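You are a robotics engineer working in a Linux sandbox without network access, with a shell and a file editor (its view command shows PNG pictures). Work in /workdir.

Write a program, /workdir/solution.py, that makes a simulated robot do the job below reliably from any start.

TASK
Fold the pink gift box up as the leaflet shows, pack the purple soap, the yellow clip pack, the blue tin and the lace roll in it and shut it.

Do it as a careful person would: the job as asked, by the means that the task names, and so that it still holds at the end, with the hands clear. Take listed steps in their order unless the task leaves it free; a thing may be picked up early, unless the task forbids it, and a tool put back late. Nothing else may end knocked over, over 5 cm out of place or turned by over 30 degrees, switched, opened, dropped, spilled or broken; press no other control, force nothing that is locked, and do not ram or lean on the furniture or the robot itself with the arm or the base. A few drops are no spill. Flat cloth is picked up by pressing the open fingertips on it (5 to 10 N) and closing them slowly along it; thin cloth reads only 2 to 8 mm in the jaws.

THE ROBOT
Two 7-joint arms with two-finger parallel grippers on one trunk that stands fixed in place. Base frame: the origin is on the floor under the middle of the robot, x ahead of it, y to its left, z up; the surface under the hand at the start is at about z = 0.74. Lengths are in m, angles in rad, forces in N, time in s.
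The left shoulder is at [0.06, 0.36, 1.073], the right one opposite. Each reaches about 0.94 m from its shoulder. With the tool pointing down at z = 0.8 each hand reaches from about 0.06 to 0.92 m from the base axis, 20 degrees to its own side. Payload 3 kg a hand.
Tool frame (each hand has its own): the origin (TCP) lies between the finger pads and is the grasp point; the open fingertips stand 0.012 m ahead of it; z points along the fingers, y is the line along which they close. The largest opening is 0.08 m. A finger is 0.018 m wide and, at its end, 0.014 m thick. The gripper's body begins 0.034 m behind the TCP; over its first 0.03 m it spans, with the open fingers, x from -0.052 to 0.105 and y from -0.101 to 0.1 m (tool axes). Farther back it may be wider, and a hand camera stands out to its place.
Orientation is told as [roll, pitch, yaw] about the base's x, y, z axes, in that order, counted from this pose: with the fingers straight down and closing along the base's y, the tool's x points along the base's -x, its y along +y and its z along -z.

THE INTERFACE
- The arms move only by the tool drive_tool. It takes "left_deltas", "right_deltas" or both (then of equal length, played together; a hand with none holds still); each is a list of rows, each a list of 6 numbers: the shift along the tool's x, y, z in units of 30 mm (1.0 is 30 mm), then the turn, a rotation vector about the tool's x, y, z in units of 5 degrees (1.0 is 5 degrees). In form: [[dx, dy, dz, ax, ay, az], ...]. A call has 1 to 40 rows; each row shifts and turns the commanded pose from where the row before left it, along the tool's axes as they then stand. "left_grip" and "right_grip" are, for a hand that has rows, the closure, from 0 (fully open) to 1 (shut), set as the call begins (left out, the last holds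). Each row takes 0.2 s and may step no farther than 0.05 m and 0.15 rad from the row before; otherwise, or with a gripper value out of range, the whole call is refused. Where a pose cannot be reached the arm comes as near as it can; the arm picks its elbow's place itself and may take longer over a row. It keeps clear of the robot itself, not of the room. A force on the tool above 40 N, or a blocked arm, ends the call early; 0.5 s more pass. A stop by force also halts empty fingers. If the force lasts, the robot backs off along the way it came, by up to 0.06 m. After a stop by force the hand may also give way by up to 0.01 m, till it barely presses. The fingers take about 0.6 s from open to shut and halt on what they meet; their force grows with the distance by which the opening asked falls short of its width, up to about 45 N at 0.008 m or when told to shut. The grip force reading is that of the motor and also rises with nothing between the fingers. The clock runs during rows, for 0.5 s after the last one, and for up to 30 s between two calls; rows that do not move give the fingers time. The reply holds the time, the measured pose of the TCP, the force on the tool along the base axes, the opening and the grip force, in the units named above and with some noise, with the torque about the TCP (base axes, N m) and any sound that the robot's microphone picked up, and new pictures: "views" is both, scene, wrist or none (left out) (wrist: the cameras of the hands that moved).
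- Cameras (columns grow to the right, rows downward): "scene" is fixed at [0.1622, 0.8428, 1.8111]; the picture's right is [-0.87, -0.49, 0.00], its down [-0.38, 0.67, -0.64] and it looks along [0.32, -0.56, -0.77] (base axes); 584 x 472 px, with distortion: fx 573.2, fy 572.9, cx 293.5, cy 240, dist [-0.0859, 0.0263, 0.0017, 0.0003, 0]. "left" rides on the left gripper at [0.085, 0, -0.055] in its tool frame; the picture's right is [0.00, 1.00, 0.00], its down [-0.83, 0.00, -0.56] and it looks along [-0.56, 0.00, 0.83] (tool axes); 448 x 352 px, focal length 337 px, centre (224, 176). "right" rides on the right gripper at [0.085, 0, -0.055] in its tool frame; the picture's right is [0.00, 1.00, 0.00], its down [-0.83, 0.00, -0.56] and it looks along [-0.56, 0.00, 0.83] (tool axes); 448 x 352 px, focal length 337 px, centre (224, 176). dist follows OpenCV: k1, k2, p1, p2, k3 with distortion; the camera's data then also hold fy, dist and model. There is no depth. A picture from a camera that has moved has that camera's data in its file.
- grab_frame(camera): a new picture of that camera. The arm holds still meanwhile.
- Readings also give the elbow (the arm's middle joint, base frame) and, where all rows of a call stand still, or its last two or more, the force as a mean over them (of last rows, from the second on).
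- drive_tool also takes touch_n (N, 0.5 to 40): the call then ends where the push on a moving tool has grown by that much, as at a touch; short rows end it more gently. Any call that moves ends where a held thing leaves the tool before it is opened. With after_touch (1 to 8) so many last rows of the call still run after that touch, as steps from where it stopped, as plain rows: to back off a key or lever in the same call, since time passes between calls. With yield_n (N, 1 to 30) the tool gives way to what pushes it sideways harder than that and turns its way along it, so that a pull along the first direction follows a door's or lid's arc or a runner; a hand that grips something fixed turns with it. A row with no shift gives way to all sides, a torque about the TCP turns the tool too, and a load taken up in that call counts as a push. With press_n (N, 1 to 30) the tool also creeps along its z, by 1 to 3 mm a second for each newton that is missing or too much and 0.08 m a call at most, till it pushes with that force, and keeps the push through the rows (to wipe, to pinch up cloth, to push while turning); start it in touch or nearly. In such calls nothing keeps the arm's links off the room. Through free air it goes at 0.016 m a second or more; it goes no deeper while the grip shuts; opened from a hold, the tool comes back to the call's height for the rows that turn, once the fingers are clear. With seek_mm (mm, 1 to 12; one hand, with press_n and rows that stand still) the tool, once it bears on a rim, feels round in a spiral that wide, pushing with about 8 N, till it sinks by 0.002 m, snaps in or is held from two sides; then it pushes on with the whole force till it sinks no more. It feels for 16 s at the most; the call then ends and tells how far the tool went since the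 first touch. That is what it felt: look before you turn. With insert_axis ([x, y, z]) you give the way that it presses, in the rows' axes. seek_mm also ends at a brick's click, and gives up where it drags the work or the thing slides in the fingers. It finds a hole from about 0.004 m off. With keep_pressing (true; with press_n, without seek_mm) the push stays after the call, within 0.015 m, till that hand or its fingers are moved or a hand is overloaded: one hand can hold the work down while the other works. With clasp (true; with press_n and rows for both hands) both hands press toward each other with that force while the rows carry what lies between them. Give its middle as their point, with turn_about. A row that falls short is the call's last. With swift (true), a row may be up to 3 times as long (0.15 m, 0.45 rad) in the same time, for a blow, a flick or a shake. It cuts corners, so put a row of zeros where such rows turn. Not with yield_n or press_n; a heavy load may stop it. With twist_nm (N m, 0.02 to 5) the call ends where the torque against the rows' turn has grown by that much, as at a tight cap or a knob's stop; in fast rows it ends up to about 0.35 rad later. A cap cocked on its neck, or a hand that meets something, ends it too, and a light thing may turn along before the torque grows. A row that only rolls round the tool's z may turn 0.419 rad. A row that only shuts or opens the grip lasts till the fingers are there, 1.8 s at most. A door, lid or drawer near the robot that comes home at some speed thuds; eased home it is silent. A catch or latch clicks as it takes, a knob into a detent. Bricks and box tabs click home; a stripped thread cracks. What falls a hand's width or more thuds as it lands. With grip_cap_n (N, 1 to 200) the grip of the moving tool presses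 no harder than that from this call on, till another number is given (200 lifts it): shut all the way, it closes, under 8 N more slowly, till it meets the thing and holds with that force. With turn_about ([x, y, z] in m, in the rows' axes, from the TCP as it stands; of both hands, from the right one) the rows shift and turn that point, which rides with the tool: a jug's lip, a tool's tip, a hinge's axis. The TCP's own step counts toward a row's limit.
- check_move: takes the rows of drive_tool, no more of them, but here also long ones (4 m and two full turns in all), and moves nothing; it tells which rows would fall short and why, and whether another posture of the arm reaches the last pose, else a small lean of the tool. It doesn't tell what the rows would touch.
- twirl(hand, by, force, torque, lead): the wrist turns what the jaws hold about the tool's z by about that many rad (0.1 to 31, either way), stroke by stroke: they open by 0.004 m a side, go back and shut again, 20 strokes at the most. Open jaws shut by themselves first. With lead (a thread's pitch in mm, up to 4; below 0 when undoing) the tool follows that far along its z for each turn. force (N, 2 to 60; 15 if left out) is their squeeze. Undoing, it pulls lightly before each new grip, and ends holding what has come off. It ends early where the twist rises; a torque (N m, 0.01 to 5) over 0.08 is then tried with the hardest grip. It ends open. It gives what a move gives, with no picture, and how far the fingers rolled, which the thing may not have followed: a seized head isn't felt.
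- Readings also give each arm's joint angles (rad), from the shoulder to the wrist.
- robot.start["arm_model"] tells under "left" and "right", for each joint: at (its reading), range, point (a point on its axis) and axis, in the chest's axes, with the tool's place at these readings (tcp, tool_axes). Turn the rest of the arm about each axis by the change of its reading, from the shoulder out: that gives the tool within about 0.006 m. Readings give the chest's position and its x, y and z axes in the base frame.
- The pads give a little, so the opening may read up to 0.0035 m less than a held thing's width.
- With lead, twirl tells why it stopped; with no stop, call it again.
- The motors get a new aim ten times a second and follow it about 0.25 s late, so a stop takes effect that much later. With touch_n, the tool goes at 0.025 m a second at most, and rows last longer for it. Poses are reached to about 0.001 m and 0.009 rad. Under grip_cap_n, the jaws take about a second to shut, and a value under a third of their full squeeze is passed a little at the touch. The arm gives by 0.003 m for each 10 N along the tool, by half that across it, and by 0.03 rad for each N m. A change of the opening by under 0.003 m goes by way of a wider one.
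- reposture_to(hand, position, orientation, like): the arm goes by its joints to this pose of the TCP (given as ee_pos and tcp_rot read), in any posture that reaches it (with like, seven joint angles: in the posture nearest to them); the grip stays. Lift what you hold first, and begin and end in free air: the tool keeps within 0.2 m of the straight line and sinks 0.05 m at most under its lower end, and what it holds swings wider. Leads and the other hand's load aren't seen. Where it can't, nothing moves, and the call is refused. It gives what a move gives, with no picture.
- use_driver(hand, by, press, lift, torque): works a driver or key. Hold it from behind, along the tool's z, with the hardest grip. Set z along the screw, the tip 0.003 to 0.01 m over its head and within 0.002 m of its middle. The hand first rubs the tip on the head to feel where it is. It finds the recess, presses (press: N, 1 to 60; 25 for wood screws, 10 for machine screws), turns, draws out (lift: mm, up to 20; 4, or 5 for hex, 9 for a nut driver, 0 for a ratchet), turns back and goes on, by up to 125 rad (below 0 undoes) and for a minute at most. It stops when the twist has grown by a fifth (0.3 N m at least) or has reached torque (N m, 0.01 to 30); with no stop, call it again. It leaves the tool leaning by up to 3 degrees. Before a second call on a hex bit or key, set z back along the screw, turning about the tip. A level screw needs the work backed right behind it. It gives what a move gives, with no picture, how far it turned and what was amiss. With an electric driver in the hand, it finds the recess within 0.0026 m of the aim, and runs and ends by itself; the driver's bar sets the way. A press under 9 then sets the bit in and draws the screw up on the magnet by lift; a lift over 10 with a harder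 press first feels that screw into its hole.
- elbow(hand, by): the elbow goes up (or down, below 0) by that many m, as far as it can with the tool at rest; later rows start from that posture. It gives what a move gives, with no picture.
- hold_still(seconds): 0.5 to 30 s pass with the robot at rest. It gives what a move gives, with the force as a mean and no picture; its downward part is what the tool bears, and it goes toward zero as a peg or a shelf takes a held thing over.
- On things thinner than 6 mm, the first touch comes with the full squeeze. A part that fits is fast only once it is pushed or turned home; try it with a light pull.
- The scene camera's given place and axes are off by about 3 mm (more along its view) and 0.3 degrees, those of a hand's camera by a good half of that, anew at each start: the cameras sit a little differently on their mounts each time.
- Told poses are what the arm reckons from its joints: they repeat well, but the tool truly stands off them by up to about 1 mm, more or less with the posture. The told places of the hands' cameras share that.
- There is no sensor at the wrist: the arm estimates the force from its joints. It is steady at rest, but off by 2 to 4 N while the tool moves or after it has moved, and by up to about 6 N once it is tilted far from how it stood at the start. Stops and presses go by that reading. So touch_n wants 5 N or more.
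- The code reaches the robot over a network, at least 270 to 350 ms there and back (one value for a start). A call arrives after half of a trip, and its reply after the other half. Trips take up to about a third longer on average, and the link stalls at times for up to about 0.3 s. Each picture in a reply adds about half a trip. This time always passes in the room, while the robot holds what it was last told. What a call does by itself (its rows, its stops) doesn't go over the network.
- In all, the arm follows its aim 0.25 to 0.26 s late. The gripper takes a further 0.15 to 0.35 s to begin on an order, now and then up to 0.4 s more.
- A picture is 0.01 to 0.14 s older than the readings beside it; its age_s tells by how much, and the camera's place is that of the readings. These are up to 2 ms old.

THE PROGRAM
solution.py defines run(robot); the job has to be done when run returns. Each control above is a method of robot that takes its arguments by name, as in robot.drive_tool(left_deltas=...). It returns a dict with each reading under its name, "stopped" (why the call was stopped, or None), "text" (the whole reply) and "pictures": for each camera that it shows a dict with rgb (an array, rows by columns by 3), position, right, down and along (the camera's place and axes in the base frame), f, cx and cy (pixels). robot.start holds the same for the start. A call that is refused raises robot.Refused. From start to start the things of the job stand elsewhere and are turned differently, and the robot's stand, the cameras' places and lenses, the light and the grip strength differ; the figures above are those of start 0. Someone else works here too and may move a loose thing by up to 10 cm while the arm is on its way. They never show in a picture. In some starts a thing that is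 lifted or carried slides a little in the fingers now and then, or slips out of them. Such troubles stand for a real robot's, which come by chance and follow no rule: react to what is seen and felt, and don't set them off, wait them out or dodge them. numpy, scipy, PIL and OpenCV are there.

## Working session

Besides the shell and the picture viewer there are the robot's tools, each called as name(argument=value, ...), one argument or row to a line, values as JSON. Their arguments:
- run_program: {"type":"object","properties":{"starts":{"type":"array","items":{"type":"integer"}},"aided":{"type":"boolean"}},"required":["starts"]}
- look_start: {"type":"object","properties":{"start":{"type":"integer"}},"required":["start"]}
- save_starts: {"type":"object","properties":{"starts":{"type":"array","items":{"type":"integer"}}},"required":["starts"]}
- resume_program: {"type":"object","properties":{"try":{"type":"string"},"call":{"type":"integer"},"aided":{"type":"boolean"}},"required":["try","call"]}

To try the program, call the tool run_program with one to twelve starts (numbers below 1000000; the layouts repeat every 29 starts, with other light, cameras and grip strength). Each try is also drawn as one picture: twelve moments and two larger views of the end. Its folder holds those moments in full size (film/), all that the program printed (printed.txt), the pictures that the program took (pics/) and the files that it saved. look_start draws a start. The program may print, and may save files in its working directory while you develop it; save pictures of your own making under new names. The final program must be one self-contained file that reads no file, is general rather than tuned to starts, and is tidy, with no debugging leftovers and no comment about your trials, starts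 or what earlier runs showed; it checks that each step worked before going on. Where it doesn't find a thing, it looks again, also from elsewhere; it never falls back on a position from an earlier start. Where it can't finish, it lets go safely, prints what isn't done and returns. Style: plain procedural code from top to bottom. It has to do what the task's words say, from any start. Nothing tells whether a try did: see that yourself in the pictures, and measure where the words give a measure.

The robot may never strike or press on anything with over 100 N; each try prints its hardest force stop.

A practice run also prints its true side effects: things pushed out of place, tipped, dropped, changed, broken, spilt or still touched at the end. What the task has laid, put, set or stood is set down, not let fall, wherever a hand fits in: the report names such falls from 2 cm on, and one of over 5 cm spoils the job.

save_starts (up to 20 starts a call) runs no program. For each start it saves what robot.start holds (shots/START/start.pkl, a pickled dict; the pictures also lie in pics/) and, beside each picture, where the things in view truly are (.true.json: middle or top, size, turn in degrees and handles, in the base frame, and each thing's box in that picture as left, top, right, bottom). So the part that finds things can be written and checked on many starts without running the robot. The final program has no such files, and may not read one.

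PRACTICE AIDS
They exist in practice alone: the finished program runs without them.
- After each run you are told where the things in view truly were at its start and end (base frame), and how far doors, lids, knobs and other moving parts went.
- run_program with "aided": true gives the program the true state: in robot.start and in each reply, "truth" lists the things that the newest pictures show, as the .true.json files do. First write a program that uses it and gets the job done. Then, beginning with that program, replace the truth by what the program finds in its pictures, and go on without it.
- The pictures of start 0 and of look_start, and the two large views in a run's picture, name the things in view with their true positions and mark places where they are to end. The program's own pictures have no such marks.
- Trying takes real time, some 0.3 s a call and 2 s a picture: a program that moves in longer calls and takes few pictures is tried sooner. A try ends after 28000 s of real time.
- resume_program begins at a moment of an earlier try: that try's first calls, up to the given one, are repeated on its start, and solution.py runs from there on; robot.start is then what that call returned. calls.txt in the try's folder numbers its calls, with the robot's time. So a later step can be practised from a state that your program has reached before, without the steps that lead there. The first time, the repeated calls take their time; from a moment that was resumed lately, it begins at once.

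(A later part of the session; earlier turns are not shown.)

View /workdir/tmp/m1.png

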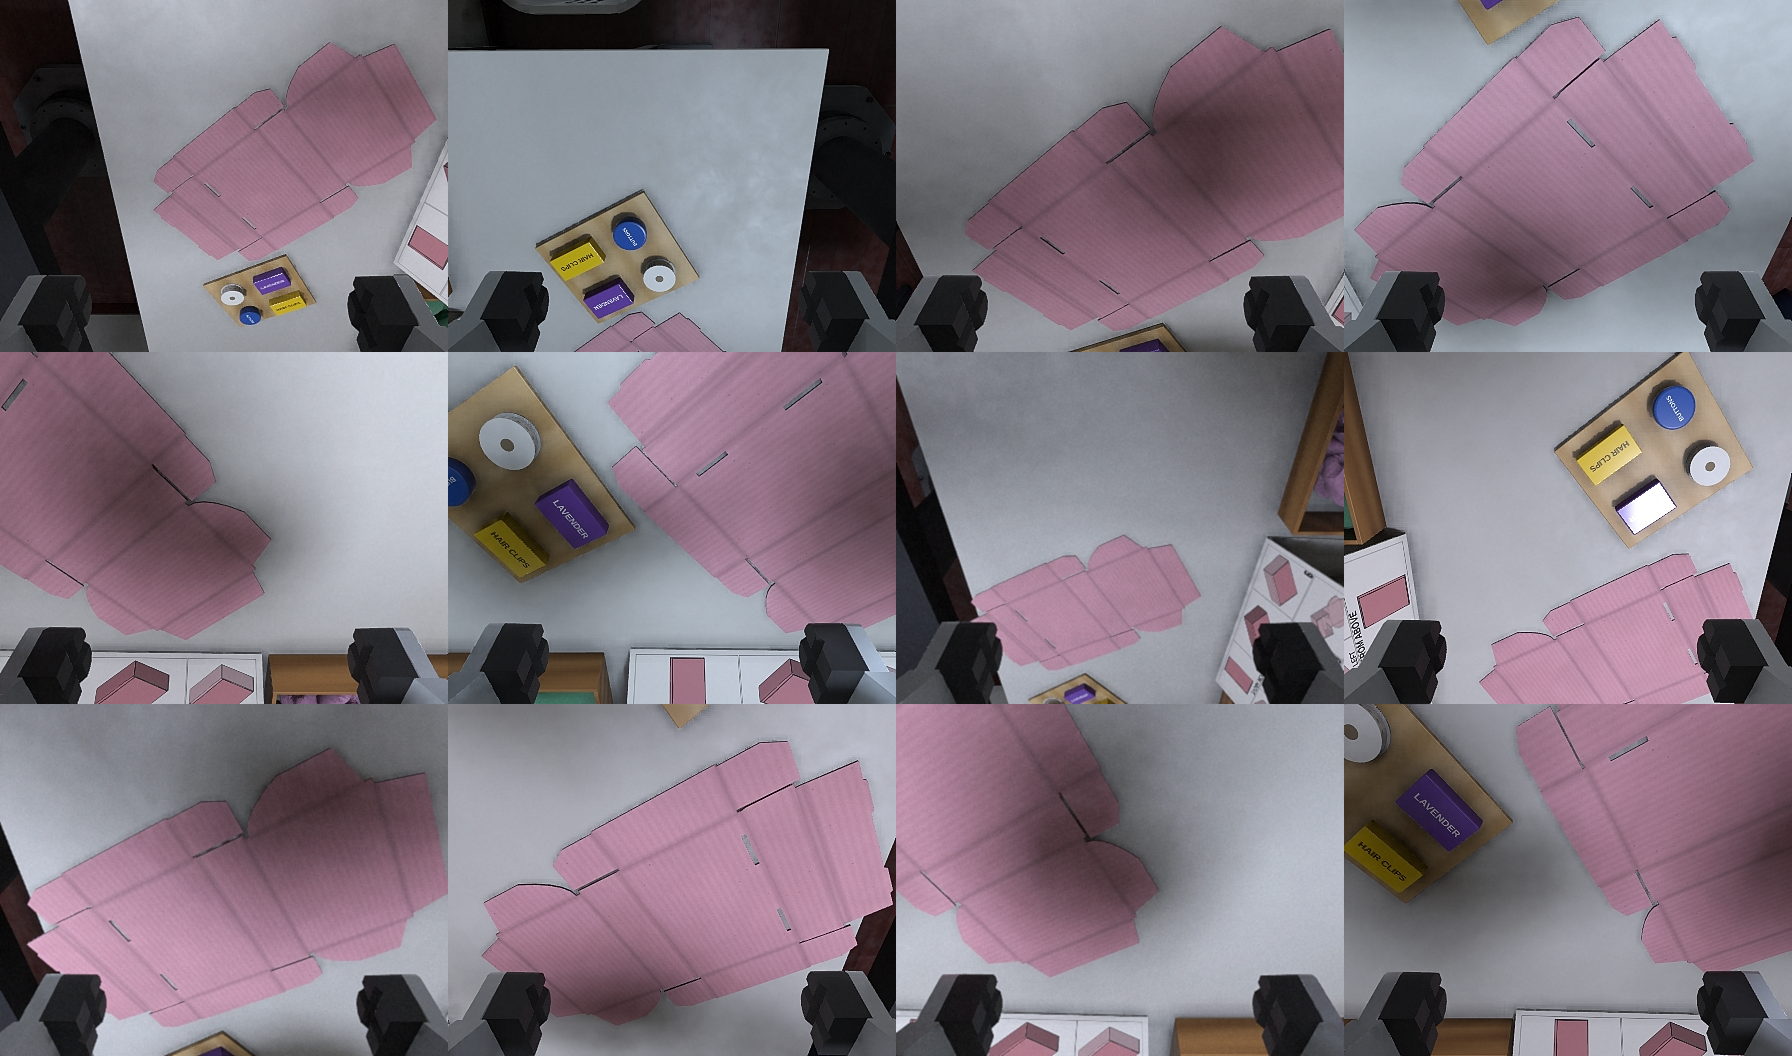

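run_program(
  starts=[1,2,3,7,9,12,14,20],
  aided=true,
)

```text
start 1: the program ran to its end; ended at 14 s after 3 calls; force stops 0; side effects: none; picture: runs/057_start1/film.png
truly, at the start (base frame, m): pink gift box middle [0.549, 0.064, 0.741], turned -19.0 degrees; purple soap middle [0.709, -0.2, 0.757], turned -38.0 degrees; pink gift box inside top [0.55, 0.065, 0.743], turned -19.0 degrees; yellow clip pack middle [0.776, -0.252, 0.756], turned -38.0 degrees; blue tin middle [0.72, -0.323, 0.757], turned -38.0 degrees; lace roll middle [0.653, -0.272, 0.757], turned -38.0 degrees; board of goods middle [0.716, -0.26, 0.744], turned -38.0 degrees; pink gift box back wall middle [0.579, 0.15, 0.741], turned to -0.0 degrees (shut 90.0, open 0.0); pink gift box left back ear middle [0.469, 0.188, 0.741], turned to 0.0 degrees (shut 90.0, open 0.0); pink gift box lid middle [0.607, 0.231, 0.741], turned to -0.0 degrees (shut 90.0, open 0.0); pink gift box left side middle [0.439, 0.102, 0.741], turned to 0.0 degrees (shut 90.0, open 0.0); pink gift box right back ear middle [0.688, 0.111, 0.741], turned to 0.0 degrees (shut 90.0, open 0.0); pink gift box left lid wing middle [0.509, 0.268, 0.741], turned to 0.0 degrees (shut 90.0, open 0.0); pink gift box right side middle [0.659, 0.025, 0.741], turned to 0.0 degrees (shut 90.0, open 0.0); pink gift box right lid wing middle [0.708, 0.199, 0.741], turned to 0.0 degrees (shut 90.0, open 0.0); pink gift box front wall middle [0.519, -0.023, 0.741], turned to -0.0 degrees (shut 90.0, open 0.0)
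truly, at the end (base frame, m): pink gift box middle [0.549, 0.064, 0.741], turned -19.0 degrees; purple soap middle [0.709, -0.2, 0.757], turned -38.0 degrees; pink gift box inside top [0.55, 0.065, 0.743], turned -19.0 degrees; yellow clip pack middle [0.776, -0.252, 0.756], turned -38.0 degrees; blue tin middle [0.72, -0.323, 0.757], turned -38.0 degrees; lace roll middle [0.653, -0.272, 0.757], turned -38.0 degrees; pink gift box left lid wing middle [0.509, 0.268, 0.741], turned to 0.0 degrees (shut 90.0, open 0.0); pink gift box wall top middle [0.51, -0.049, 0.741], turned to -0.0 degrees (shut 90.0, open 0.0); pink gift box front wall middle [0.519, -0.023, 0.741], turned to -0.0 degrees (shut 90.0, open 0.0); pink gift box inner wall middle [0.501, -0.075, 0.741], turned to -0.0 degrees (shut 90.0, open 0.0); pink gift box left back ear middle [0.469, 0.188, 0.741], turned to 0.0 degrees (shut 90.0, open 0.0); pink gift box lid middle [0.607, 0.231, 0.741], turned to -0.0 degrees (shut 90.0, open 0.0); pink gift box left front ear middle [0.409, 0.015, 0.741], turned to -0.0 degrees (shut 90.0, open 0.0); pink gift box right front ear middle [0.628, -0.062, 0.741], turned to -0.0 degrees (shut 90.0, open 0.0); pink gift box back wall middle [0.579, 0.15, 0.741], turned to -0.0 degrees (shut 90.0, open 0.0); pink gift box lid flap middle [0.634, 0.308, 0.741], turned to 0.0 degrees (shut 90.0, open 0.0)
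truly, parts that move: pink gift box back wall turns from 90 (shut) to 0 (open) degrees: -0 at the start, -0 to -0 on the way, -0 at the end; pink gift box left back ear turns from 90 (shut) to 0 (open) degrees: 0 at the start, 0 to 0 on the way, 0 at the end; pink gift box lid turns from 90 (shut) to 0 (open) degrees: -0 at the start, -0 to -0 on the way, -0 at the end; pink gift box left side turns from 90 (shut) to 0 (open) degrees: 0 at the start, 0 to 0 on the way, 0 at the end; pink gift box right back ear turns from 90 (shut) to 0 (open) degrees: 0 at the start, 0 to 0 on the way, 0 at the end; pink gift box left lid wing turns from 90 (shut) to 0 (open) degrees: 0 at the start, 0 to 0 on the way, 0 at the end; pink gift box right side turns from 90 (shut) to 0 (open) degrees: 0 at the start, 0 to 0 on the way, 0 at the end; pink gift box right lid wing turns from 90 (shut) to 0 (open) degrees: 0 at the start, 0 to 0 on the way, 0 at the end
l [0.  0.4 0.7] [ 0.   -0.29  0.01] r [0.  0.1 0.4] [ 0.12  0.09 -0.01] 4.7
l [-0.3 -0.8  0.1] [ 0.06 -0.11  0.13] r [ 0.1  0.3 -0.2] [ 0.11 -0.   -0.07] 8.6
l [ 0.7 -0.3  0.2] [ 0.   -0.11  0.23] r [ 0.2 -0.2 -0.2] [0.17 0.   0.06] 13.4

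start 2: the program ran to its end; ended at 14 s after 3 calls; force stops 0; side effects: none; picture: runs/057_start2/film.png
truly, at the start (base frame, m): pink gift box middle [0.531, 0.086, 0.741], turned -102.0 degrees; purple soap middle [0.638, -0.267, 0.757], turned 89.0 degrees; pink gift box inside top [0.533, 0.085, 0.743], turned -102.0 degrees; yellow clip pack middle [0.64, -0.183, 0.756], turned 89.0 degrees; blue tin middle [0.731, -0.184, 0.757], turned 89.0 degrees; lace roll middle [0.729, -0.268, 0.757], turned 89.0 degrees; pink gift box left back ear middle [0.644, 0.18, 0.741], turned to 0.0 degrees (shut 90.0, open 0.0); pink gift box left lid wing middle [0.729, 0.151, 0.741], turned to 0.0 degrees (shut 90.0, open 0.0); pink gift box back wall middle [0.62, 0.067, 0.741], turned to -0.0 degrees (shut 90.0, open 0.0); pink gift box left side middle [0.555, 0.199, 0.741], turned to 0.0 degrees (shut 90.0, open 0.0); pink gift box lid middle [0.704, 0.049, 0.741], turned to -0.0 degrees (shut 90.0, open 0.0); board of goods middle [0.682, -0.226, 0.744], turned 89.0 degrees; pink gift box right side middle [0.507, -0.028, 0.741], turned to 0.0 degrees (shut 90.0, open 0.0); pink gift box lid flap middle [0.784, 0.032, 0.741], turned to 0.0 degrees (shut 90.0, open 0.0); pink gift box left front ear middle [0.465, 0.218, 0.741], turned to -0.0 degrees (shut 90.0, open 0.0); pink gift box right back ear middle [0.596, -0.047, 0.741], turned to 0.0 degrees (shut 90.0, open 0.0)
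truly, at the end (base frame, m): pink gift box middle [0.531, 0.086, 0.741], turned -102.0 degrees; purple soap middle [0.638, -0.267, 0.757], turned 89.0 degrees; pink gift box inside top [0.533, 0.085, 0.743], turned -102.0 degrees; yellow clip pack middle [0.64, -0.183, 0.756], turned 89.0 degrees; blue tin middle [0.731, -0.184, 0.757], turned 89.0 degrees; lace roll middle [0.729, -0.268, 0.757], turned 89.0 degrees; pink gift box left side middle [0.555, 0.199, 0.741], turned to 0.0 degrees (shut 90.0, open 0.0); pink gift box right side middle [0.507, -0.028, 0.741], turned to 0.0 degrees (shut 90.0, open 0.0); pink gift box left front ear middle [0.465, 0.218, 0.741], turned to -0.0 degrees (shut 90.0, open 0.0); pink gift box right back ear middle [0.596, -0.047, 0.741], turned to 0.0 degrees (shut 90.0, open 0.0); pink gift box right front ear middle [0.417, -0.009, 0.741], turned to -0.0 degrees (shut 90.0, open 0.0); pink gift box left back ear middle [0.644, 0.18, 0.741], turned to 0.0 degrees (shut 90.0, open 0.0); pink gift box front wall middle [0.442, 0.105, 0.741], turned to -0.0 degrees (shut 90.0, open 0.0); pink gift box wall top middle [0.414, 0.11, 0.741], turned to -0.0 degrees (shut 90.0, open 0.0); pink gift box right lid wing middle [0.686, -0.055, 0.741], turned to 0.0 degrees (shut 90.0, open 0.0); pink gift box inner wall middle [0.388, 0.116, 0.741], turned to -0.0 degrees (shut 90.0, open 0.0)
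truly, parts that move: pink gift box left back ear turns from 90 (shut) to 0 (open) degrees: 0 at the start, 0 to 0 on the way, 0 at the end; pink gift box left lid wing turns from 90 (shut) to 0 (open) degrees: 0 at the start, 0 to 0 on the way, 0 at the end; pink gift box back wall turns from 90 (shut) to 0 (open) degrees: -0 at the start, -0 to -0 on the way, -0 at the end; pink gift box left side turns from 90 (shut) to 0 (open) degrees: 0 at the start, 0 to 0 on the way, 0 at the end; pink gift box lid turns from 90 (shut) to 0 (open) degrees: -0 at the start, -0 to -0 on the way, -0 at the end; pink gift box right side turns from 90 (shut) to 0 (open) degrees: 0 at the start, 0 to 0 on the way, 0 at the end; pink gift box lid flap turns from 90 (shut) to 0 (open) degrees: 0 at the start, 0 to 0 on the way, 0 at the end; pink gift box left front ear turns from 90 (shut) to 0 (open) degrees: -0 at the start, -0 to -0 on the way, -0 at the end
l [-0.6  0.6  0. ] [0.   0.   0.07] r [-0.1  0.9  0.3] [ 0.06  0.09 -0.01] 4.7
l [-0.5  0.3  0.2] [ 0.   -0.11  0.07] r [0.2 0.6 0.2] [-0.29 -0.    0.22] 8.4
l [ 0.  -0.4  0.6] [-0.    0.29  0.17] r [ 0.6 -0.2  0.5] [-0.   -0.11 -0.11] 13.2

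start 3: the program ran to its end; ended at 14 s after 3 calls; force stops 0; side effects: none; picture: runs/057_start3/film.png
truly, at the start (base frame, m): pink gift box middle [0.552, 0.088, 0.741], turned 32.0 degrees; purple soap middle [0.6, -0.355, 0.757], turned -176.0 degrees; pink gift box inside top [0.551, 0.089, 0.743], turned 32.0 degrees; yellow clip pack middle [0.516, -0.36, 0.756], turned -176.0 degrees; blue tin middle [0.51, -0.27, 0.757], turned -176.0 degrees; lace roll middle [0.594, -0.264, 0.757], turned -176.0 degrees; board of goods middle [0.555, -0.315, 0.744], turned -176.0 degrees; pink gift box front wall middle [0.6, 0.01, 0.741], turned to -0.0 degrees (shut 90.0, open 0.0); pink gift box wall top middle [0.615, -0.013, 0.741], turned to -0.0 degrees (shut 90.0, open 0.0); pink gift box inner wall middle [0.629, -0.037, 0.741], turned to -0.0 degrees (shut 90.0, open 0.0); pink gift box right front ear middle [0.699, 0.071, 0.741], turned to -0.0 degrees (shut 90.0, open 0.0); pink gift box left front ear middle [0.502, -0.052, 0.741], turned to -0.0 degrees (shut 90.0, open 0.0); pink gift box right side middle [0.65, 0.149, 0.741], turned to 0.0 degrees (shut 90.0, open 0.0); box leaflet middle [0.869, 0.104, 0.873], turned -88.0 degrees; pink gift box left side middle [0.453, 0.027, 0.741], turned to 0.0 degrees (shut 90.0, open 0.0); pink gift box back wall middle [0.504, 0.166, 0.741], turned to -0.0 degrees (shut 90.0, open 0.0)
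truly, at the end (base frame, m): pink gift box middle [0.552, 0.088, 0.741], turned 32.0 degrees; pink gift box inside top [0.551, 0.089, 0.743], turned 32.0 degrees; lace roll middle [0.594, -0.264, 0.757], turned -176.0 degrees; pink gift box lid middle [0.458, 0.239, 0.741], turned to -0.0 degrees (shut 90.0, open 0.0); pink gift box left side middle [0.453, 0.027, 0.741], turned to 0.0 degrees (shut 90.0, open 0.0); pink gift box left front ear middle [0.502, -0.052, 0.741], turned to -0.0 degrees (shut 90.0, open 0.0); pink gift box lid flap middle [0.415, 0.308, 0.741], turned to 0.0 degrees (shut 90.0, open 0.0); pink gift box right lid wing middle [0.546, 0.297, 0.741], turned to 0.0 degrees (shut 90.0, open 0.0); pink gift box back wall middle [0.504, 0.166, 0.741], turned to -0.0 degrees (shut 90.0, open 0.0); pink gift box left lid wing middle [0.367, 0.185, 0.741], turned to 0.0 degrees (shut 90.0, open 0.0); pink gift box left back ear middle [0.405, 0.104, 0.741], turned to 0.0 degrees (shut 90.0, open 0.0); pink gift box front wall middle [0.6, 0.01, 0.741], turned to -0.0 degrees (shut 90.0, open 0.0); pink gift box right back ear middle [0.602, 0.226, 0.741], turned to 0.0 degrees (shut 90.0, open 0.0); pink gift box wall top middle [0.615, -0.013, 0.741], turned to -0.0 degrees (shut 90.0, open 0.0); pink gift box inner wall middle [0.629, -0.037, 0.741], turned to -0.0 degrees (shut 90.0, open 0.0); pink gift box right side middle [0.65, 0.149, 0.741], turned to 0.0 degrees (shut 90.0, open 0.0)
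truly, parts that move: pink gift box front wall turns from 90 (shut) to 0 (open) degrees: -0 at the start, -0 to -0 on the way, -0 at the end; pink gift box wall top turns from 90 (shut) to 0 (open) degrees: -0 at the start, -0 to -0 on the way, -0 at the end; pink gift box inner wall turns from 90 (shut) to 0 (open) degrees: -0 at the start, -0 to -0 on the way, -0 at the end; pink gift box right front ear turns from 90 (shut) to 0 (open) degrees: -0 at the start, -0 to -0 on the way, -0 at the end; pink gift box left front ear turns from 90 (shut) to 0 (open) degrees: -0 at the start, -0 to -0 on the way, -0 at the end; pink gift box right side turns from 90 (shut) to 0 (open) degrees: 0 at the start, 0 to 0 on the way, 0 at the end; pink gift box left side turns from 90 (shut) to 0 (open) degrees: 0 at the start, 0 to 0 on the way, 0 at the end; pink gift box back wall turns from 90 (shut) to 0 (open) degrees: -0 at the start, -0 to -0 on the way, -0 at the end
l [-0.2  0.3  0.7] [ 0.11 -0.11 -0.22] r [-0.   0.1 -0.5] [-0.05 -0.08  0.21] 4.7
l [-0.9 -0.2 -0.3] [ 0.11 -0.11 -0.22] r [0.  0.3 0. ] [-0.    0.   -0.13] 8.6
l [ 0.8 -1.1  0.8] [ 0.11  0.11 -0.06] r [ 0.8 -0.1  0.2] [ 0.11 -0.11  0.  ] 13.5

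start 7: the program ran to its end; ended at 15 s after 3 calls; force stops 0; side effects: none; picture: runs/057_start7/film.png
truly, at the start (base frame, m): pink gift box middle [0.581, 0.207, 0.741], turned 1.0 degrees; purple soap middle [0.559, -0.118, 0.757], turned 61.0 degrees; pink gift box inside top [0.581, 0.209, 0.743], turned 1.0 degrees; yellow clip pack middle [0.6, -0.045, 0.756], turned 61.0 degrees; blue tin middle [0.68, -0.09, 0.757], turned 61.0 degrees; lace roll middle [0.639, -0.163, 0.757], turned 61.0 degrees; board of goods middle [0.617, -0.103, 0.744], turned 61.0 degrees; pink gift box left side middle [0.464, 0.205, 0.741], turned to 0.0 degrees (shut 90.0, open 0.0); pink gift box left back ear middle [0.463, 0.296, 0.741], turned to 0.0 degrees (shut 90.0, open 0.0); pink gift box left front ear middle [0.466, 0.113, 0.741], turned to -0.0 degrees (shut 90.0, open 0.0); pink gift box back wall middle [0.579, 0.298, 0.741], turned to -0.0 degrees (shut 90.0, open 0.0); pink gift box front wall middle [0.582, 0.116, 0.741], turned to -0.0 degrees (shut 90.0, open 0.0); pink gift box left lid wing middle [0.473, 0.386, 0.741], turned to 0.0 degrees (shut 90.0, open 0.0); pink gift box wall top middle [0.582, 0.088, 0.741], turned to -0.0 degrees (shut 90.0, open 0.0); pink gift box inner wall middle [0.583, 0.06, 0.741], turned to -0.0 degrees (shut 90.0, open 0.0); pink gift box lid middle [0.578, 0.384, 0.741], turned to -0.0 degrees (shut 90.0, open 0.0)
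truly, at the end (base frame, m): pink gift box middle [0.581, 0.207, 0.741], turned 1.0 degrees; purple soap middle [0.559, -0.118, 0.757], turned 61.0 degrees; pink gift box inside top [0.581, 0.209, 0.743], turned 1.0 degrees; yellow clip pack middle [0.6, -0.045, 0.756], turned 61.0 degrees; blue tin middle [0.68, -0.09, 0.757], turned 61.0 degrees; lace roll middle [0.639, -0.163, 0.757], turned 61.0 degrees; pink gift box left lid wing middle [0.473, 0.386, 0.741], turned to 0.0 degrees (shut 90.0, open 0.0); pink gift box left front ear middle [0.466, 0.113, 0.741], turned to -0.0 degrees (shut 90.0, open 0.0); pink gift box lid middle [0.578, 0.384, 0.741], turned to -0.0 degrees (shut 90.0, open 0.0); pink gift box front wall middle [0.582, 0.116, 0.741], turned to -0.0 degrees (shut 90.0, open 0.0); pink gift box wall top middle [0.582, 0.088, 0.741], turned to -0.0 degrees (shut 90.0, open 0.0); pink gift box inner wall middle [0.583, 0.06, 0.741], turned to -0.0 degrees (shut 90.0, open 0.0); pink gift box lid flap middle [0.577, 0.466, 0.741], turned to 0.0 degrees (shut 90.0, open 0.0); pink gift box left side middle [0.464, 0.205, 0.741], turned to 0.0 degrees (shut 90.0, open 0.0); pink gift box back wall middle [0.579, 0.298, 0.741], turned to -0.0 degrees (shut 90.0, open 0.0); pink gift box left back ear middle [0.463, 0.296, 0.741], turned to 0.0 degrees (shut 90.0, open 0.0)
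truly, parts that move: pink gift box left side turns from 90 (shut) to 0 (open) degrees: 0 at the start, 0 to 0 on the way, 0 at the end; pink gift box left back ear turns from 90 (shut) to 0 (open) degrees: 0 at the start, 0 to 0 on the way, 0 at the end; pink gift box left front ear turns from 90 (shut) to 0 (open) degrees: -0 at the start, -0 to -0 on the way, -0 at the end; pink gift box back wall turns from 90 (shut) to 0 (open) degrees: -0 at the start, -0 to -0 on the way, -0 at the end; pink gift box front wall turns from 90 (shut) to 0 (open) degrees: -0 at the start, -0 to -0 on the way, -0 at the end; pink gift box left lid wing turns from 90 (shut) to 0 (open) degrees: 0 at the start, 0 to 0 on the way, 0 at the end; pink gift box wall top turns from 90 (shut) to 0 (open) degrees: -0 at the start, -0 to -0 on the way, -0 at the end; pink gift box inner wall turns from 90 (shut) to 0 (open) degrees: -0 at the start, -0 to -0 on the way, -0 at the end
l [ 0.  -0.1 -0.2] [-0.11  0.11  0.18] r [ 0.3  0.4 -0.3] [-0.05 -0.03 -0.01] 4.7
l [ 0.3 -0.2 -0.4] [-0.11  0.11  0.13] r [-0.1  0.7  0.2] [-0.11  0.06  0.22] 9.2
l [ 0.  -0.3  0.3] [ 0.17 -0.11  0.17] r [ 0.8 -0.5  0.1] [-0.11  0.17  0.  ] 14.0

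start 9: the program ran to its end; ended at 14 s after 3 calls; force stops 0; side effects: none; picture: runs/057_start9/film.png
truly, at the start (base frame, m): pink gift box middle [0.546, 0.177, 0.741], turned 119.0 degrees; purple soap middle [0.493, -0.081, 0.757], turned -30.0 degrees; pink gift box inside top [0.545, 0.176, 0.743], turned 119.0 degrees; yellow clip pack middle [0.565, -0.123, 0.756], turned -30.0 degrees; blue tin middle [0.52, -0.202, 0.757], turned -30.0 degrees; lace roll middle [0.447, -0.16, 0.757], turned -30.0 degrees; pink gift box back wall middle [0.467, 0.133, 0.741], turned to -0.0 degrees (shut 90.0, open 0.0); pink gift box left side middle [0.603, 0.076, 0.741], turned to -0.0 degrees (shut 90.0, open 0.0); pink gift box left back ear middle [0.523, 0.032, 0.741], turned to 0.0 degrees (shut 90.0, open 0.0); pink gift box front wall middle [0.626, 0.221, 0.741], turned to -0.0 degrees (shut 90.0, open 0.0); pink gift box right side middle [0.49, 0.278, 0.741], turned to 0.0 degrees (shut 90.0, open 0.0); pink gift box wall top middle [0.65, 0.235, 0.741], turned to -0.0 degrees (shut 90.0, open 0.0); pink gift box left front ear middle [0.683, 0.121, 0.741], turned to -0.0 degrees (shut 90.0, open 0.0); pink gift box right back ear middle [0.411, 0.234, 0.741], turned to 0.0 degrees (shut 90.0, open 0.0); pink gift box lid middle [0.391, 0.091, 0.741], turned to -0.0 degrees (shut 90.0, open 0.0); pink gift box inner wall middle [0.674, 0.248, 0.741], turned to 0.0 degrees (shut 90.0, open 0.0)
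truly, at the end (base frame, m): pink gift box middle [0.546, 0.177, 0.741], turned 119.0 degrees; purple soap middle [0.493, -0.081, 0.757], turned -30.0 degrees; pink gift box inside top [0.545, 0.176, 0.743], turned 119.0 degrees; yellow clip pack middle [0.565, -0.123, 0.756], turned -30.0 degrees; blue tin middle [0.52, -0.202, 0.757], turned -30.0 degrees; lace roll middle [0.447, -0.16, 0.757], turned -30.0 degrees; pink gift box left lid wing middle [0.44, -0.003, 0.741], turned to 0.0 degrees (shut 90.0, open 0.0); pink gift box right side middle [0.49, 0.278, 0.741], turned to 0.0 degrees (shut 90.0, open 0.0); pink gift box right back ear middle [0.411, 0.234, 0.741], turned to 0.0 degrees (shut 90.0, open 0.0); pink gift box left back ear middle [0.523, 0.032, 0.741], turned to 0.0 degrees (shut 90.0, open 0.0); pink gift box lid middle [0.391, 0.091, 0.741], turned to -0.0 degrees (shut 90.0, open 0.0); pink gift box lid flap middle [0.32, 0.051, 0.741], turned to -0.0 degrees (shut 90.0, open 0.0); pink gift box back wall middle [0.467, 0.133, 0.741], turned to -0.0 degrees (shut 90.0, open 0.0); pink gift box right front ear middle [0.57, 0.323, 0.741], turned to -0.0 degrees (shut 90.0, open 0.0); board of goods middle [0.507, -0.139, 0.744], turned -30.0 degrees; pink gift box right lid wing middle [0.338, 0.181, 0.741], turned to 0.0 degrees (shut 90.0, open 0.0)
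truly, parts that move: pink gift box back wall turns from 90 (shut) to 0 (open) degrees: -0 at the start, -0 to -0 on the way, -0 at the end; pink gift box left side turns from 90 (shut) to 0 (open) degrees: -0 at the start, -0 to -0 on the way, -0 at the end; pink gift box left back ear turns from 90 (shut) to 0 (open) degrees: 0 at the start, 0 to 0 on the way, 0 at the end; pink gift box front wall turns from 90 (shut) to 0 (open) degrees: -0 at the start, -0 to -0 on the way, -0 at the end; pink gift box right side turns from 90 (shut) to 0 (open) degrees: 0 at the start, 0 to 0 on the way, 0 at the end; pink gift box wall top turns from 90 (shut) to 0 (open) degrees: -0 at the start, -0 to -0 on the way, -0 at the end; pink gift box left front ear turns from 90 (shut) to 0 (open) degrees: -0 at the start, -0 to -0 on the way, -0 at the end; pink gift box right back ear turns from 90 (shut) to 0 (open) degrees: 0 at the start, 0 to 0 on the way, 0 at the end
l [-0.6 -0.2 -0.4] [ 0.   -0.11  0.01] r [-0.2  0.5 -0.3] [-0.14 -0.08  0.1 ] 4.7
l [-0.6 -0.3 -0.6] [ 0.   -0.11  0.01] r [-0.5  0.9 -0.2] [-0.17  0.17 -0.24] 8.5
l [ 0.5 -0.9 -1. ] [ 0.11 -0.11  0.  ] r [ 0.8 -0.1  0. ] [ 0.   -0.17  0.11] 13.2

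start 12: the program ran to its end; ended at 14 s after 3 calls; force stops 0; side effects: none; picture: runs/057_start12/film.png
truly, at the start (base frame, m): pink gift box middle [0.436, 0.156, 0.741], turned -88.0 degrees; purple soap middle [0.55, -0.137, 0.757], turned 55.0 degrees; pink gift box inside top [0.438, 0.156, 0.743], turned -88.0 degrees; yellow clip pack middle [0.599, -0.068, 0.756], turned 55.0 degrees; blue tin middle [0.673, -0.121, 0.757], turned 55.0 degrees; lace roll middle [0.625, -0.189, 0.757], turned 55.0 degrees; board of goods middle [0.61, -0.127, 0.744], turned 55.0 degrees; pink gift box back wall middle [0.528, 0.159, 0.741], turned to -0.0 degrees (shut 90.0, open 0.0); pink gift box left side middle [0.432, 0.272, 0.741], turned to 0.0 degrees (shut 90.0, open 0.0); pink gift box left back ear middle [0.523, 0.275, 0.741], turned to 0.0 degrees (shut 90.0, open 0.0); pink gift box front wall middle [0.345, 0.153, 0.741], turned to -0.0 degrees (shut 90.0, open 0.0); pink gift box lid middle [0.614, 0.162, 0.741], turned to -0.0 degrees (shut 90.0, open 0.0); pink gift box left front ear middle [0.34, 0.268, 0.741], turned to -0.0 degrees (shut 90.0, open 0.0); pink gift box left lid wing middle [0.613, 0.267, 0.741], turned to 0.0 degrees (shut 90.0, open 0.0); pink gift box right side middle [0.44, 0.04, 0.741], turned to 0.0 degrees (shut 90.0, open 0.0); pink gift box wall top middle [0.317, 0.152, 0.741], turned to -0.0 degrees (shut 90.0, open 0.0)
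truly, at the end (base frame, m): pink gift box middle [0.436, 0.156, 0.741], turned -88.0 degrees; purple soap middle [0.55, -0.137, 0.757], turned 55.0 degrees; pink gift box inside top [0.438, 0.156, 0.743], turned -88.0 degrees; yellow clip pack middle [0.599, -0.068, 0.756], turned 55.0 degrees; blue tin middle [0.673, -0.121, 0.757], turned 55.0 degrees; lace roll middle [0.625, -0.189, 0.757], turned 55.0 degrees; pink gift box left side middle [0.432, 0.272, 0.741], turned to 0.0 degrees (shut 90.0, open 0.0); pink gift box right side middle [0.44, 0.04, 0.741], turned to 0.0 degrees (shut 90.0, open 0.0); pink gift box right front ear middle [0.348, 0.037, 0.741], turned to -0.0 degrees (shut 90.0, open 0.0); pink gift box left front ear middle [0.34, 0.268, 0.741], turned to -0.0 degrees (shut 90.0, open 0.0); pink gift box left back ear middle [0.523, 0.275, 0.741], turned to 0.0 degrees (shut 90.0, open 0.0); pink gift box right back ear middle [0.531, 0.043, 0.741], turned to 0.0 degrees (shut 90.0, open 0.0); pink gift box front wall middle [0.345, 0.153, 0.741], turned to -0.0 degrees (shut 90.0, open 0.0); pink gift box back wall middle [0.528, 0.159, 0.741], turned to -0.0 degrees (shut 90.0, open 0.0); pink gift box wall top middle [0.317, 0.152, 0.741], turned to -0.0 degrees (shut 90.0, open 0.0); pink gift box left lid wing middle [0.613, 0.267, 0.741], turned to 0.0 degrees (shut 90.0, open 0.0)
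truly, parts that move: pink gift box back wall turns from 90 (shut) to 0 (open) degrees: -0 at the start, -0 to -0 on the way, -0 at the end; pink gift box left side turns from 90 (shut) to 0 (open) degrees: 0 at the start, 0 to 0 on the way, 0 at the end; pink gift box left back ear turns from 90 (shut) to 0 (open) degrees: 0 at the start, 0 to 0 on the way, 0 at the end; pink gift box front wall turns from 90 (shut) to 0 (open) degrees: -0 at the start, -0 to -0 on the way, -0 at the end; pink gift box lid turns from 90 (shut) to 0 (open) degrees: -0 at the start, -0 to -0 on the way, -0 at the end; pink gift box left front ear turns from 90 (shut) to 0 (open) degrees: -0 at the start, -0 to -0 on the way, -0 at the end; pink gift box left lid wing turns from 90 (shut) to 0 (open) degrees: 0 at the start, 0 to 0 on the way, 0 at the end; pink gift box right side turns from 90 (shut) to 0 (open) degrees: 0 at the start, 0 to 0 on the way, 0 at the end
l [0.4 0.5 0.7] [0.29 0.   0.01] r [ 0.6  0.3 -0. ] [-0.12 -0.03  0.04] 4.7
l [ 0.6 -0.3  0. ] [0.29 0.   0.01] r [0.  0.8 0.4] [-0.06 -0.17  0.1 ] 8.7
l [0.3 0.5 0.7] [ 0.17 -0.11  0.11] r [ 1.1 -0.4 -0.2] [-0.   -0.29 -0.23] 13.5

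start 14: the program ran to its end; ended at 15 s after 3 calls; force stops 0; side effects: none; picture: runs/057_start14/film.png
truly, at the start (base frame, m): pink gift box middle [0.483, 0.289, 0.741], turned 13.0 degrees; purple soap middle [0.627, -0.072, 0.757], turned 70.0 degrees; pink gift box inside top [0.483, 0.29, 0.743], turned 13.0 degrees; yellow clip pack middle [0.656, 0.007, 0.756], turned 70.0 degrees; blue tin middle [0.741, -0.025, 0.757], turned 70.0 degrees; lace roll middle [0.712, -0.104, 0.757], turned 70.0 degrees; pink gift box right back ear middle [0.577, 0.403, 0.741], turned to 0.0 degrees (shut 90.0, open 0.0); pink gift box back wall middle [0.463, 0.378, 0.741], turned to -0.0 degrees (shut 90.0, open 0.0); pink gift box right side middle [0.597, 0.314, 0.741], turned to 0.0 degrees (shut 90.0, open 0.0); pink gift box right lid wing middle [0.547, 0.488, 0.741], turned to 0.0 degrees (shut 90.0, open 0.0); pink gift box lid middle [0.445, 0.462, 0.741], turned to -0.0 degrees (shut 90.0, open 0.0); pink gift box right front ear middle [0.617, 0.224, 0.741], turned to -0.0 degrees (shut 90.0, open 0.0); pink gift box front wall middle [0.503, 0.2, 0.741], turned to -0.0 degrees (shut 90.0, open 0.0); pink gift box wall top middle [0.509, 0.172, 0.741], turned to -0.0 degrees (shut 90.0, open 0.0); pink gift box left back ear middle [0.35, 0.352, 0.741], turned to 0.0 degrees (shut 90.0, open 0.0); pink gift box left side middle [0.37, 0.263, 0.741], turned to 0.0 degrees (shut 90.0, open 0.0)
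truly, at the end (base frame, m): pink gift box middle [0.483, 0.289, 0.741], turned 13.0 degrees; purple soap middle [0.627, -0.072, 0.757], turned 70.0 degrees; pink gift box inside top [0.483, 0.29, 0.743], turned 13.0 degrees; yellow clip pack middle [0.656, 0.007, 0.756], turned 70.0 degrees; blue tin middle [0.741, -0.025, 0.757], turned 70.0 degrees; lace roll middle [0.712, -0.104, 0.757], turned 70.0 degrees; pink gift box left front ear middle [0.39, 0.173, 0.741], turned to -0.0 degrees (shut 90.0, open 0.0); pink gift box lid middle [0.445, 0.462, 0.741], turned to -0.0 degrees (shut 90.0, open 0.0); pink gift box lid flap middle [0.427, 0.541, 0.741], turned to 0.0 degrees (shut 90.0, open 0.0); pink gift box left lid wing middle [0.341, 0.442, 0.741], turned to 0.0 degrees (shut 90.0, open 0.0); pink gift box left side middle [0.37, 0.263, 0.741], turned to 0.0 degrees (shut 90.0, open 0.0); pink gift box front wall middle [0.503, 0.2, 0.741], turned to -0.0 degrees (shut 90.0, open 0.0); pink gift box wall top middle [0.509, 0.172, 0.741], turned to -0.0 degrees (shut 90.0, open 0.0); pink gift box inner wall middle [0.515, 0.146, 0.741], turned to -0.0 degrees (shut 90.0, open 0.0); pink gift box back wall middle [0.463, 0.378, 0.741], turned to -0.0 degrees (shut 90.0, open 0.0); pink gift box right lid wing middle [0.547, 0.488, 0.741], turned to 0.0 degrees (shut 90.0, open 0.0)
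truly, parts that move: pink gift box right back ear turns from 90 (shut) to 0 (open) degrees: 0 at the start, 0 to 0 on the way, 0 at the end; pink gift box back wall turns from 90 (shut) to 0 (open) degrees: -0 at the start, -0 to -0 on the way, -0 at the end; pink gift box right side turns from 90 (shut) to 0 (open) degrees: 0 at the start, 0 to 0 on the way, 0 at the end; pink gift box right lid wing turns from 90 (shut) to 0 (open) degrees: 0 at the start, 0 to 0 on the way, 0 at the end; pink gift box lid turns from 90 (shut) to 0 (open) degrees: -0 at the start, -0 to -0 on the way, -0 at the end; pink gift box right front ear turns from 90 (shut) to 0 (open) degrees: -0 at the start, -0 to -0 on the way, -0 at the end; pink gift box front wall turns from 90 (shut) to 0 (open) degrees: -0 at the start, -0 to -0 on the way, -0 at the end; pink gift box wall top turns from 90 (shut) to 0 (open) degrees: -0 at the start, -0 to -0 on the way, -0 at the end
l [-0.1 -0.2 -0.3] [-0.   -0.23 -0.27] r [0.1 0.2 0.3] [-0.04 -0.2   0.21] 4.7
l [-0.2  0.1  0.4] [-0.   -0.23 -0.27] r [0.1 0.5 1. ] [-0.11 -0.11 -0.01] 9.4
l [-0.  -0.   0.1] [-0.11 -0.    0.23] r [ 0.6 -0.4  1. ] [-0.   -0.11 -0.11] 14.2

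start 20: the program ran to its end; ended at 15 s after 3 calls; force stops 0; side effects: none; picture: runs/057_start20/film.png
truly, at the start (base frame, m): pink gift box middle [0.507, 0.323, 0.741], turned 51.0 degrees; purple soap middle [0.521, -0.179, 0.757], turned -161.0 degrees; pink gift box inside top [0.505, 0.324, 0.743], turned 51.0 degrees; yellow clip pack middle [0.442, -0.206, 0.756], turned -161.0 degrees; blue tin middle [0.412, -0.12, 0.757], turned -161.0 degrees; lace roll middle [0.492, -0.093, 0.757], turned -161.0 degrees; pink gift box left side middle [0.433, 0.233, 0.741], turned to 0.0 degrees (shut 90.0, open 0.0); board of goods middle [0.468, -0.152, 0.744], turned -161.0 degrees; pink gift box left front ear middle [0.505, 0.174, 0.741], turned to -0.0 degrees (shut 90.0, open 0.0); pink gift box left back ear middle [0.363, 0.29, 0.741], turned to 0.0 degrees (shut 90.0, open 0.0); pink gift box front wall middle [0.577, 0.265, 0.741], turned to -0.0 degrees (shut 90.0, open 0.0); pink gift box back wall middle [0.436, 0.38, 0.741], turned to -0.0 degrees (shut 90.0, open 0.0); pink gift box wall top middle [0.599, 0.247, 0.741], turned to -0.0 degrees (shut 90.0, open 0.0); pink gift box inner wall middle [0.62, 0.23, 0.741], turned to -0.0 degrees (shut 90.0, open 0.0); pink gift box left lid wing middle [0.301, 0.355, 0.741], turned to 0.0 degrees (shut 90.0, open 0.0); pink gift box lid middle [0.37, 0.435, 0.741], turned to -0.0 degrees (shut 90.0, open 0.0)
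truly, at the end (base frame, m): pink gift box middle [0.507, 0.323, 0.741], turned 51.0 degrees; purple soap middle [0.521, -0.179, 0.757], turned -161.0 degrees; pink gift box inside top [0.505, 0.324, 0.743], turned 51.0 degrees; yellow clip pack middle [0.442, -0.206, 0.756], turned -161.0 degrees; blue tin middle [0.412, -0.12, 0.757], turned -161.0 degrees; lace roll middle [0.492, -0.093, 0.757], turned -161.0 degrees; pink gift box right lid wing middle [0.434, 0.518, 0.741], turned to 0.0 degrees (shut 90.0, open 0.0); pink gift box left side middle [0.433, 0.233, 0.741], turned to 0.0 degrees (shut 90.0, open 0.0); pink gift box lid middle [0.37, 0.435, 0.741], turned to -0.0 degrees (shut 90.0, open 0.0); pink gift box left back ear middle [0.363, 0.29, 0.741], turned to 0.0 degrees (shut 90.0, open 0.0); pink gift box left front ear middle [0.505, 0.174, 0.741], turned to -0.0 degrees (shut 90.0, open 0.0); pink gift box lid flap middle [0.307, 0.487, 0.741], turned to 0.0 degrees (shut 90.0, open 0.0); pink gift box right back ear middle [0.51, 0.47, 0.741], turned to 0.0 degrees (shut 90.0, open 0.0); pink gift box back wall middle [0.436, 0.38, 0.741], turned to -0.0 degrees (shut 90.0, open 0.0); pink gift box front wall middle [0.577, 0.265, 0.741], turned to -0.0 degrees (shut 90.0, open 0.0); pink gift box left lid wing middle [0.301, 0.355, 0.741], turned to 0.0 degrees (shut 90.0, open 0.0)
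truly, parts that move: pink gift box left side turns from 90 (shut) to 0 (open) degrees: 0 at the start, 0 to 0 on the way, 0 at the end; pink gift box left front ear turns from 90 (shut) to 0 (open) degrees: -0 at the start, -0 to -0 on the way, -0 at the end; pink gift box left back ear turns from 90 (shut) to 0 (open) degrees: 0 at the start, 0 to 0 on the way, 0 at the end; pink gift box front wall turns from 90 (shut) to 0 (open) degrees: -0 at the start, -0 to -0 on the way, -0 at the end; pink gift box back wall turns from 90 (shut) to 0 (open) degrees: -0 at the start, -0 to -0 on the way, -0 at the end; pink gift box wall top turns from 90 (shut) to 0 (open) degrees: -0 at the start, -0 to -0 on the way, -0 at the end; pink gift box inner wall turns from 90 (shut) to 0 (open) degrees: -0 at the start, -0 to -0 on the way, -0 at the end; pink gift box left lid wing turns from 90 (shut) to 0 (open) degrees: 0 at the start, 0 to 0 on the way, 0 at the end
l [-0.3  0.2  1. ] [-0.11 -0.11  0.01] r [-0.1 -0.5  0.5] [-0.14  0.09  0.1 ] 4.7
l [-0.6  0.4  0.6] [-0.11 -0.    0.01] r [-0.1  0.8  0.4] [0.11 0.23 0.1 ] 9.4
l [-0.4  0.   0.5] [ 0.12 -0.17  0.29] r [1.  0.  0.4] [-0.23 -0.11 -0.11] 14.1
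```

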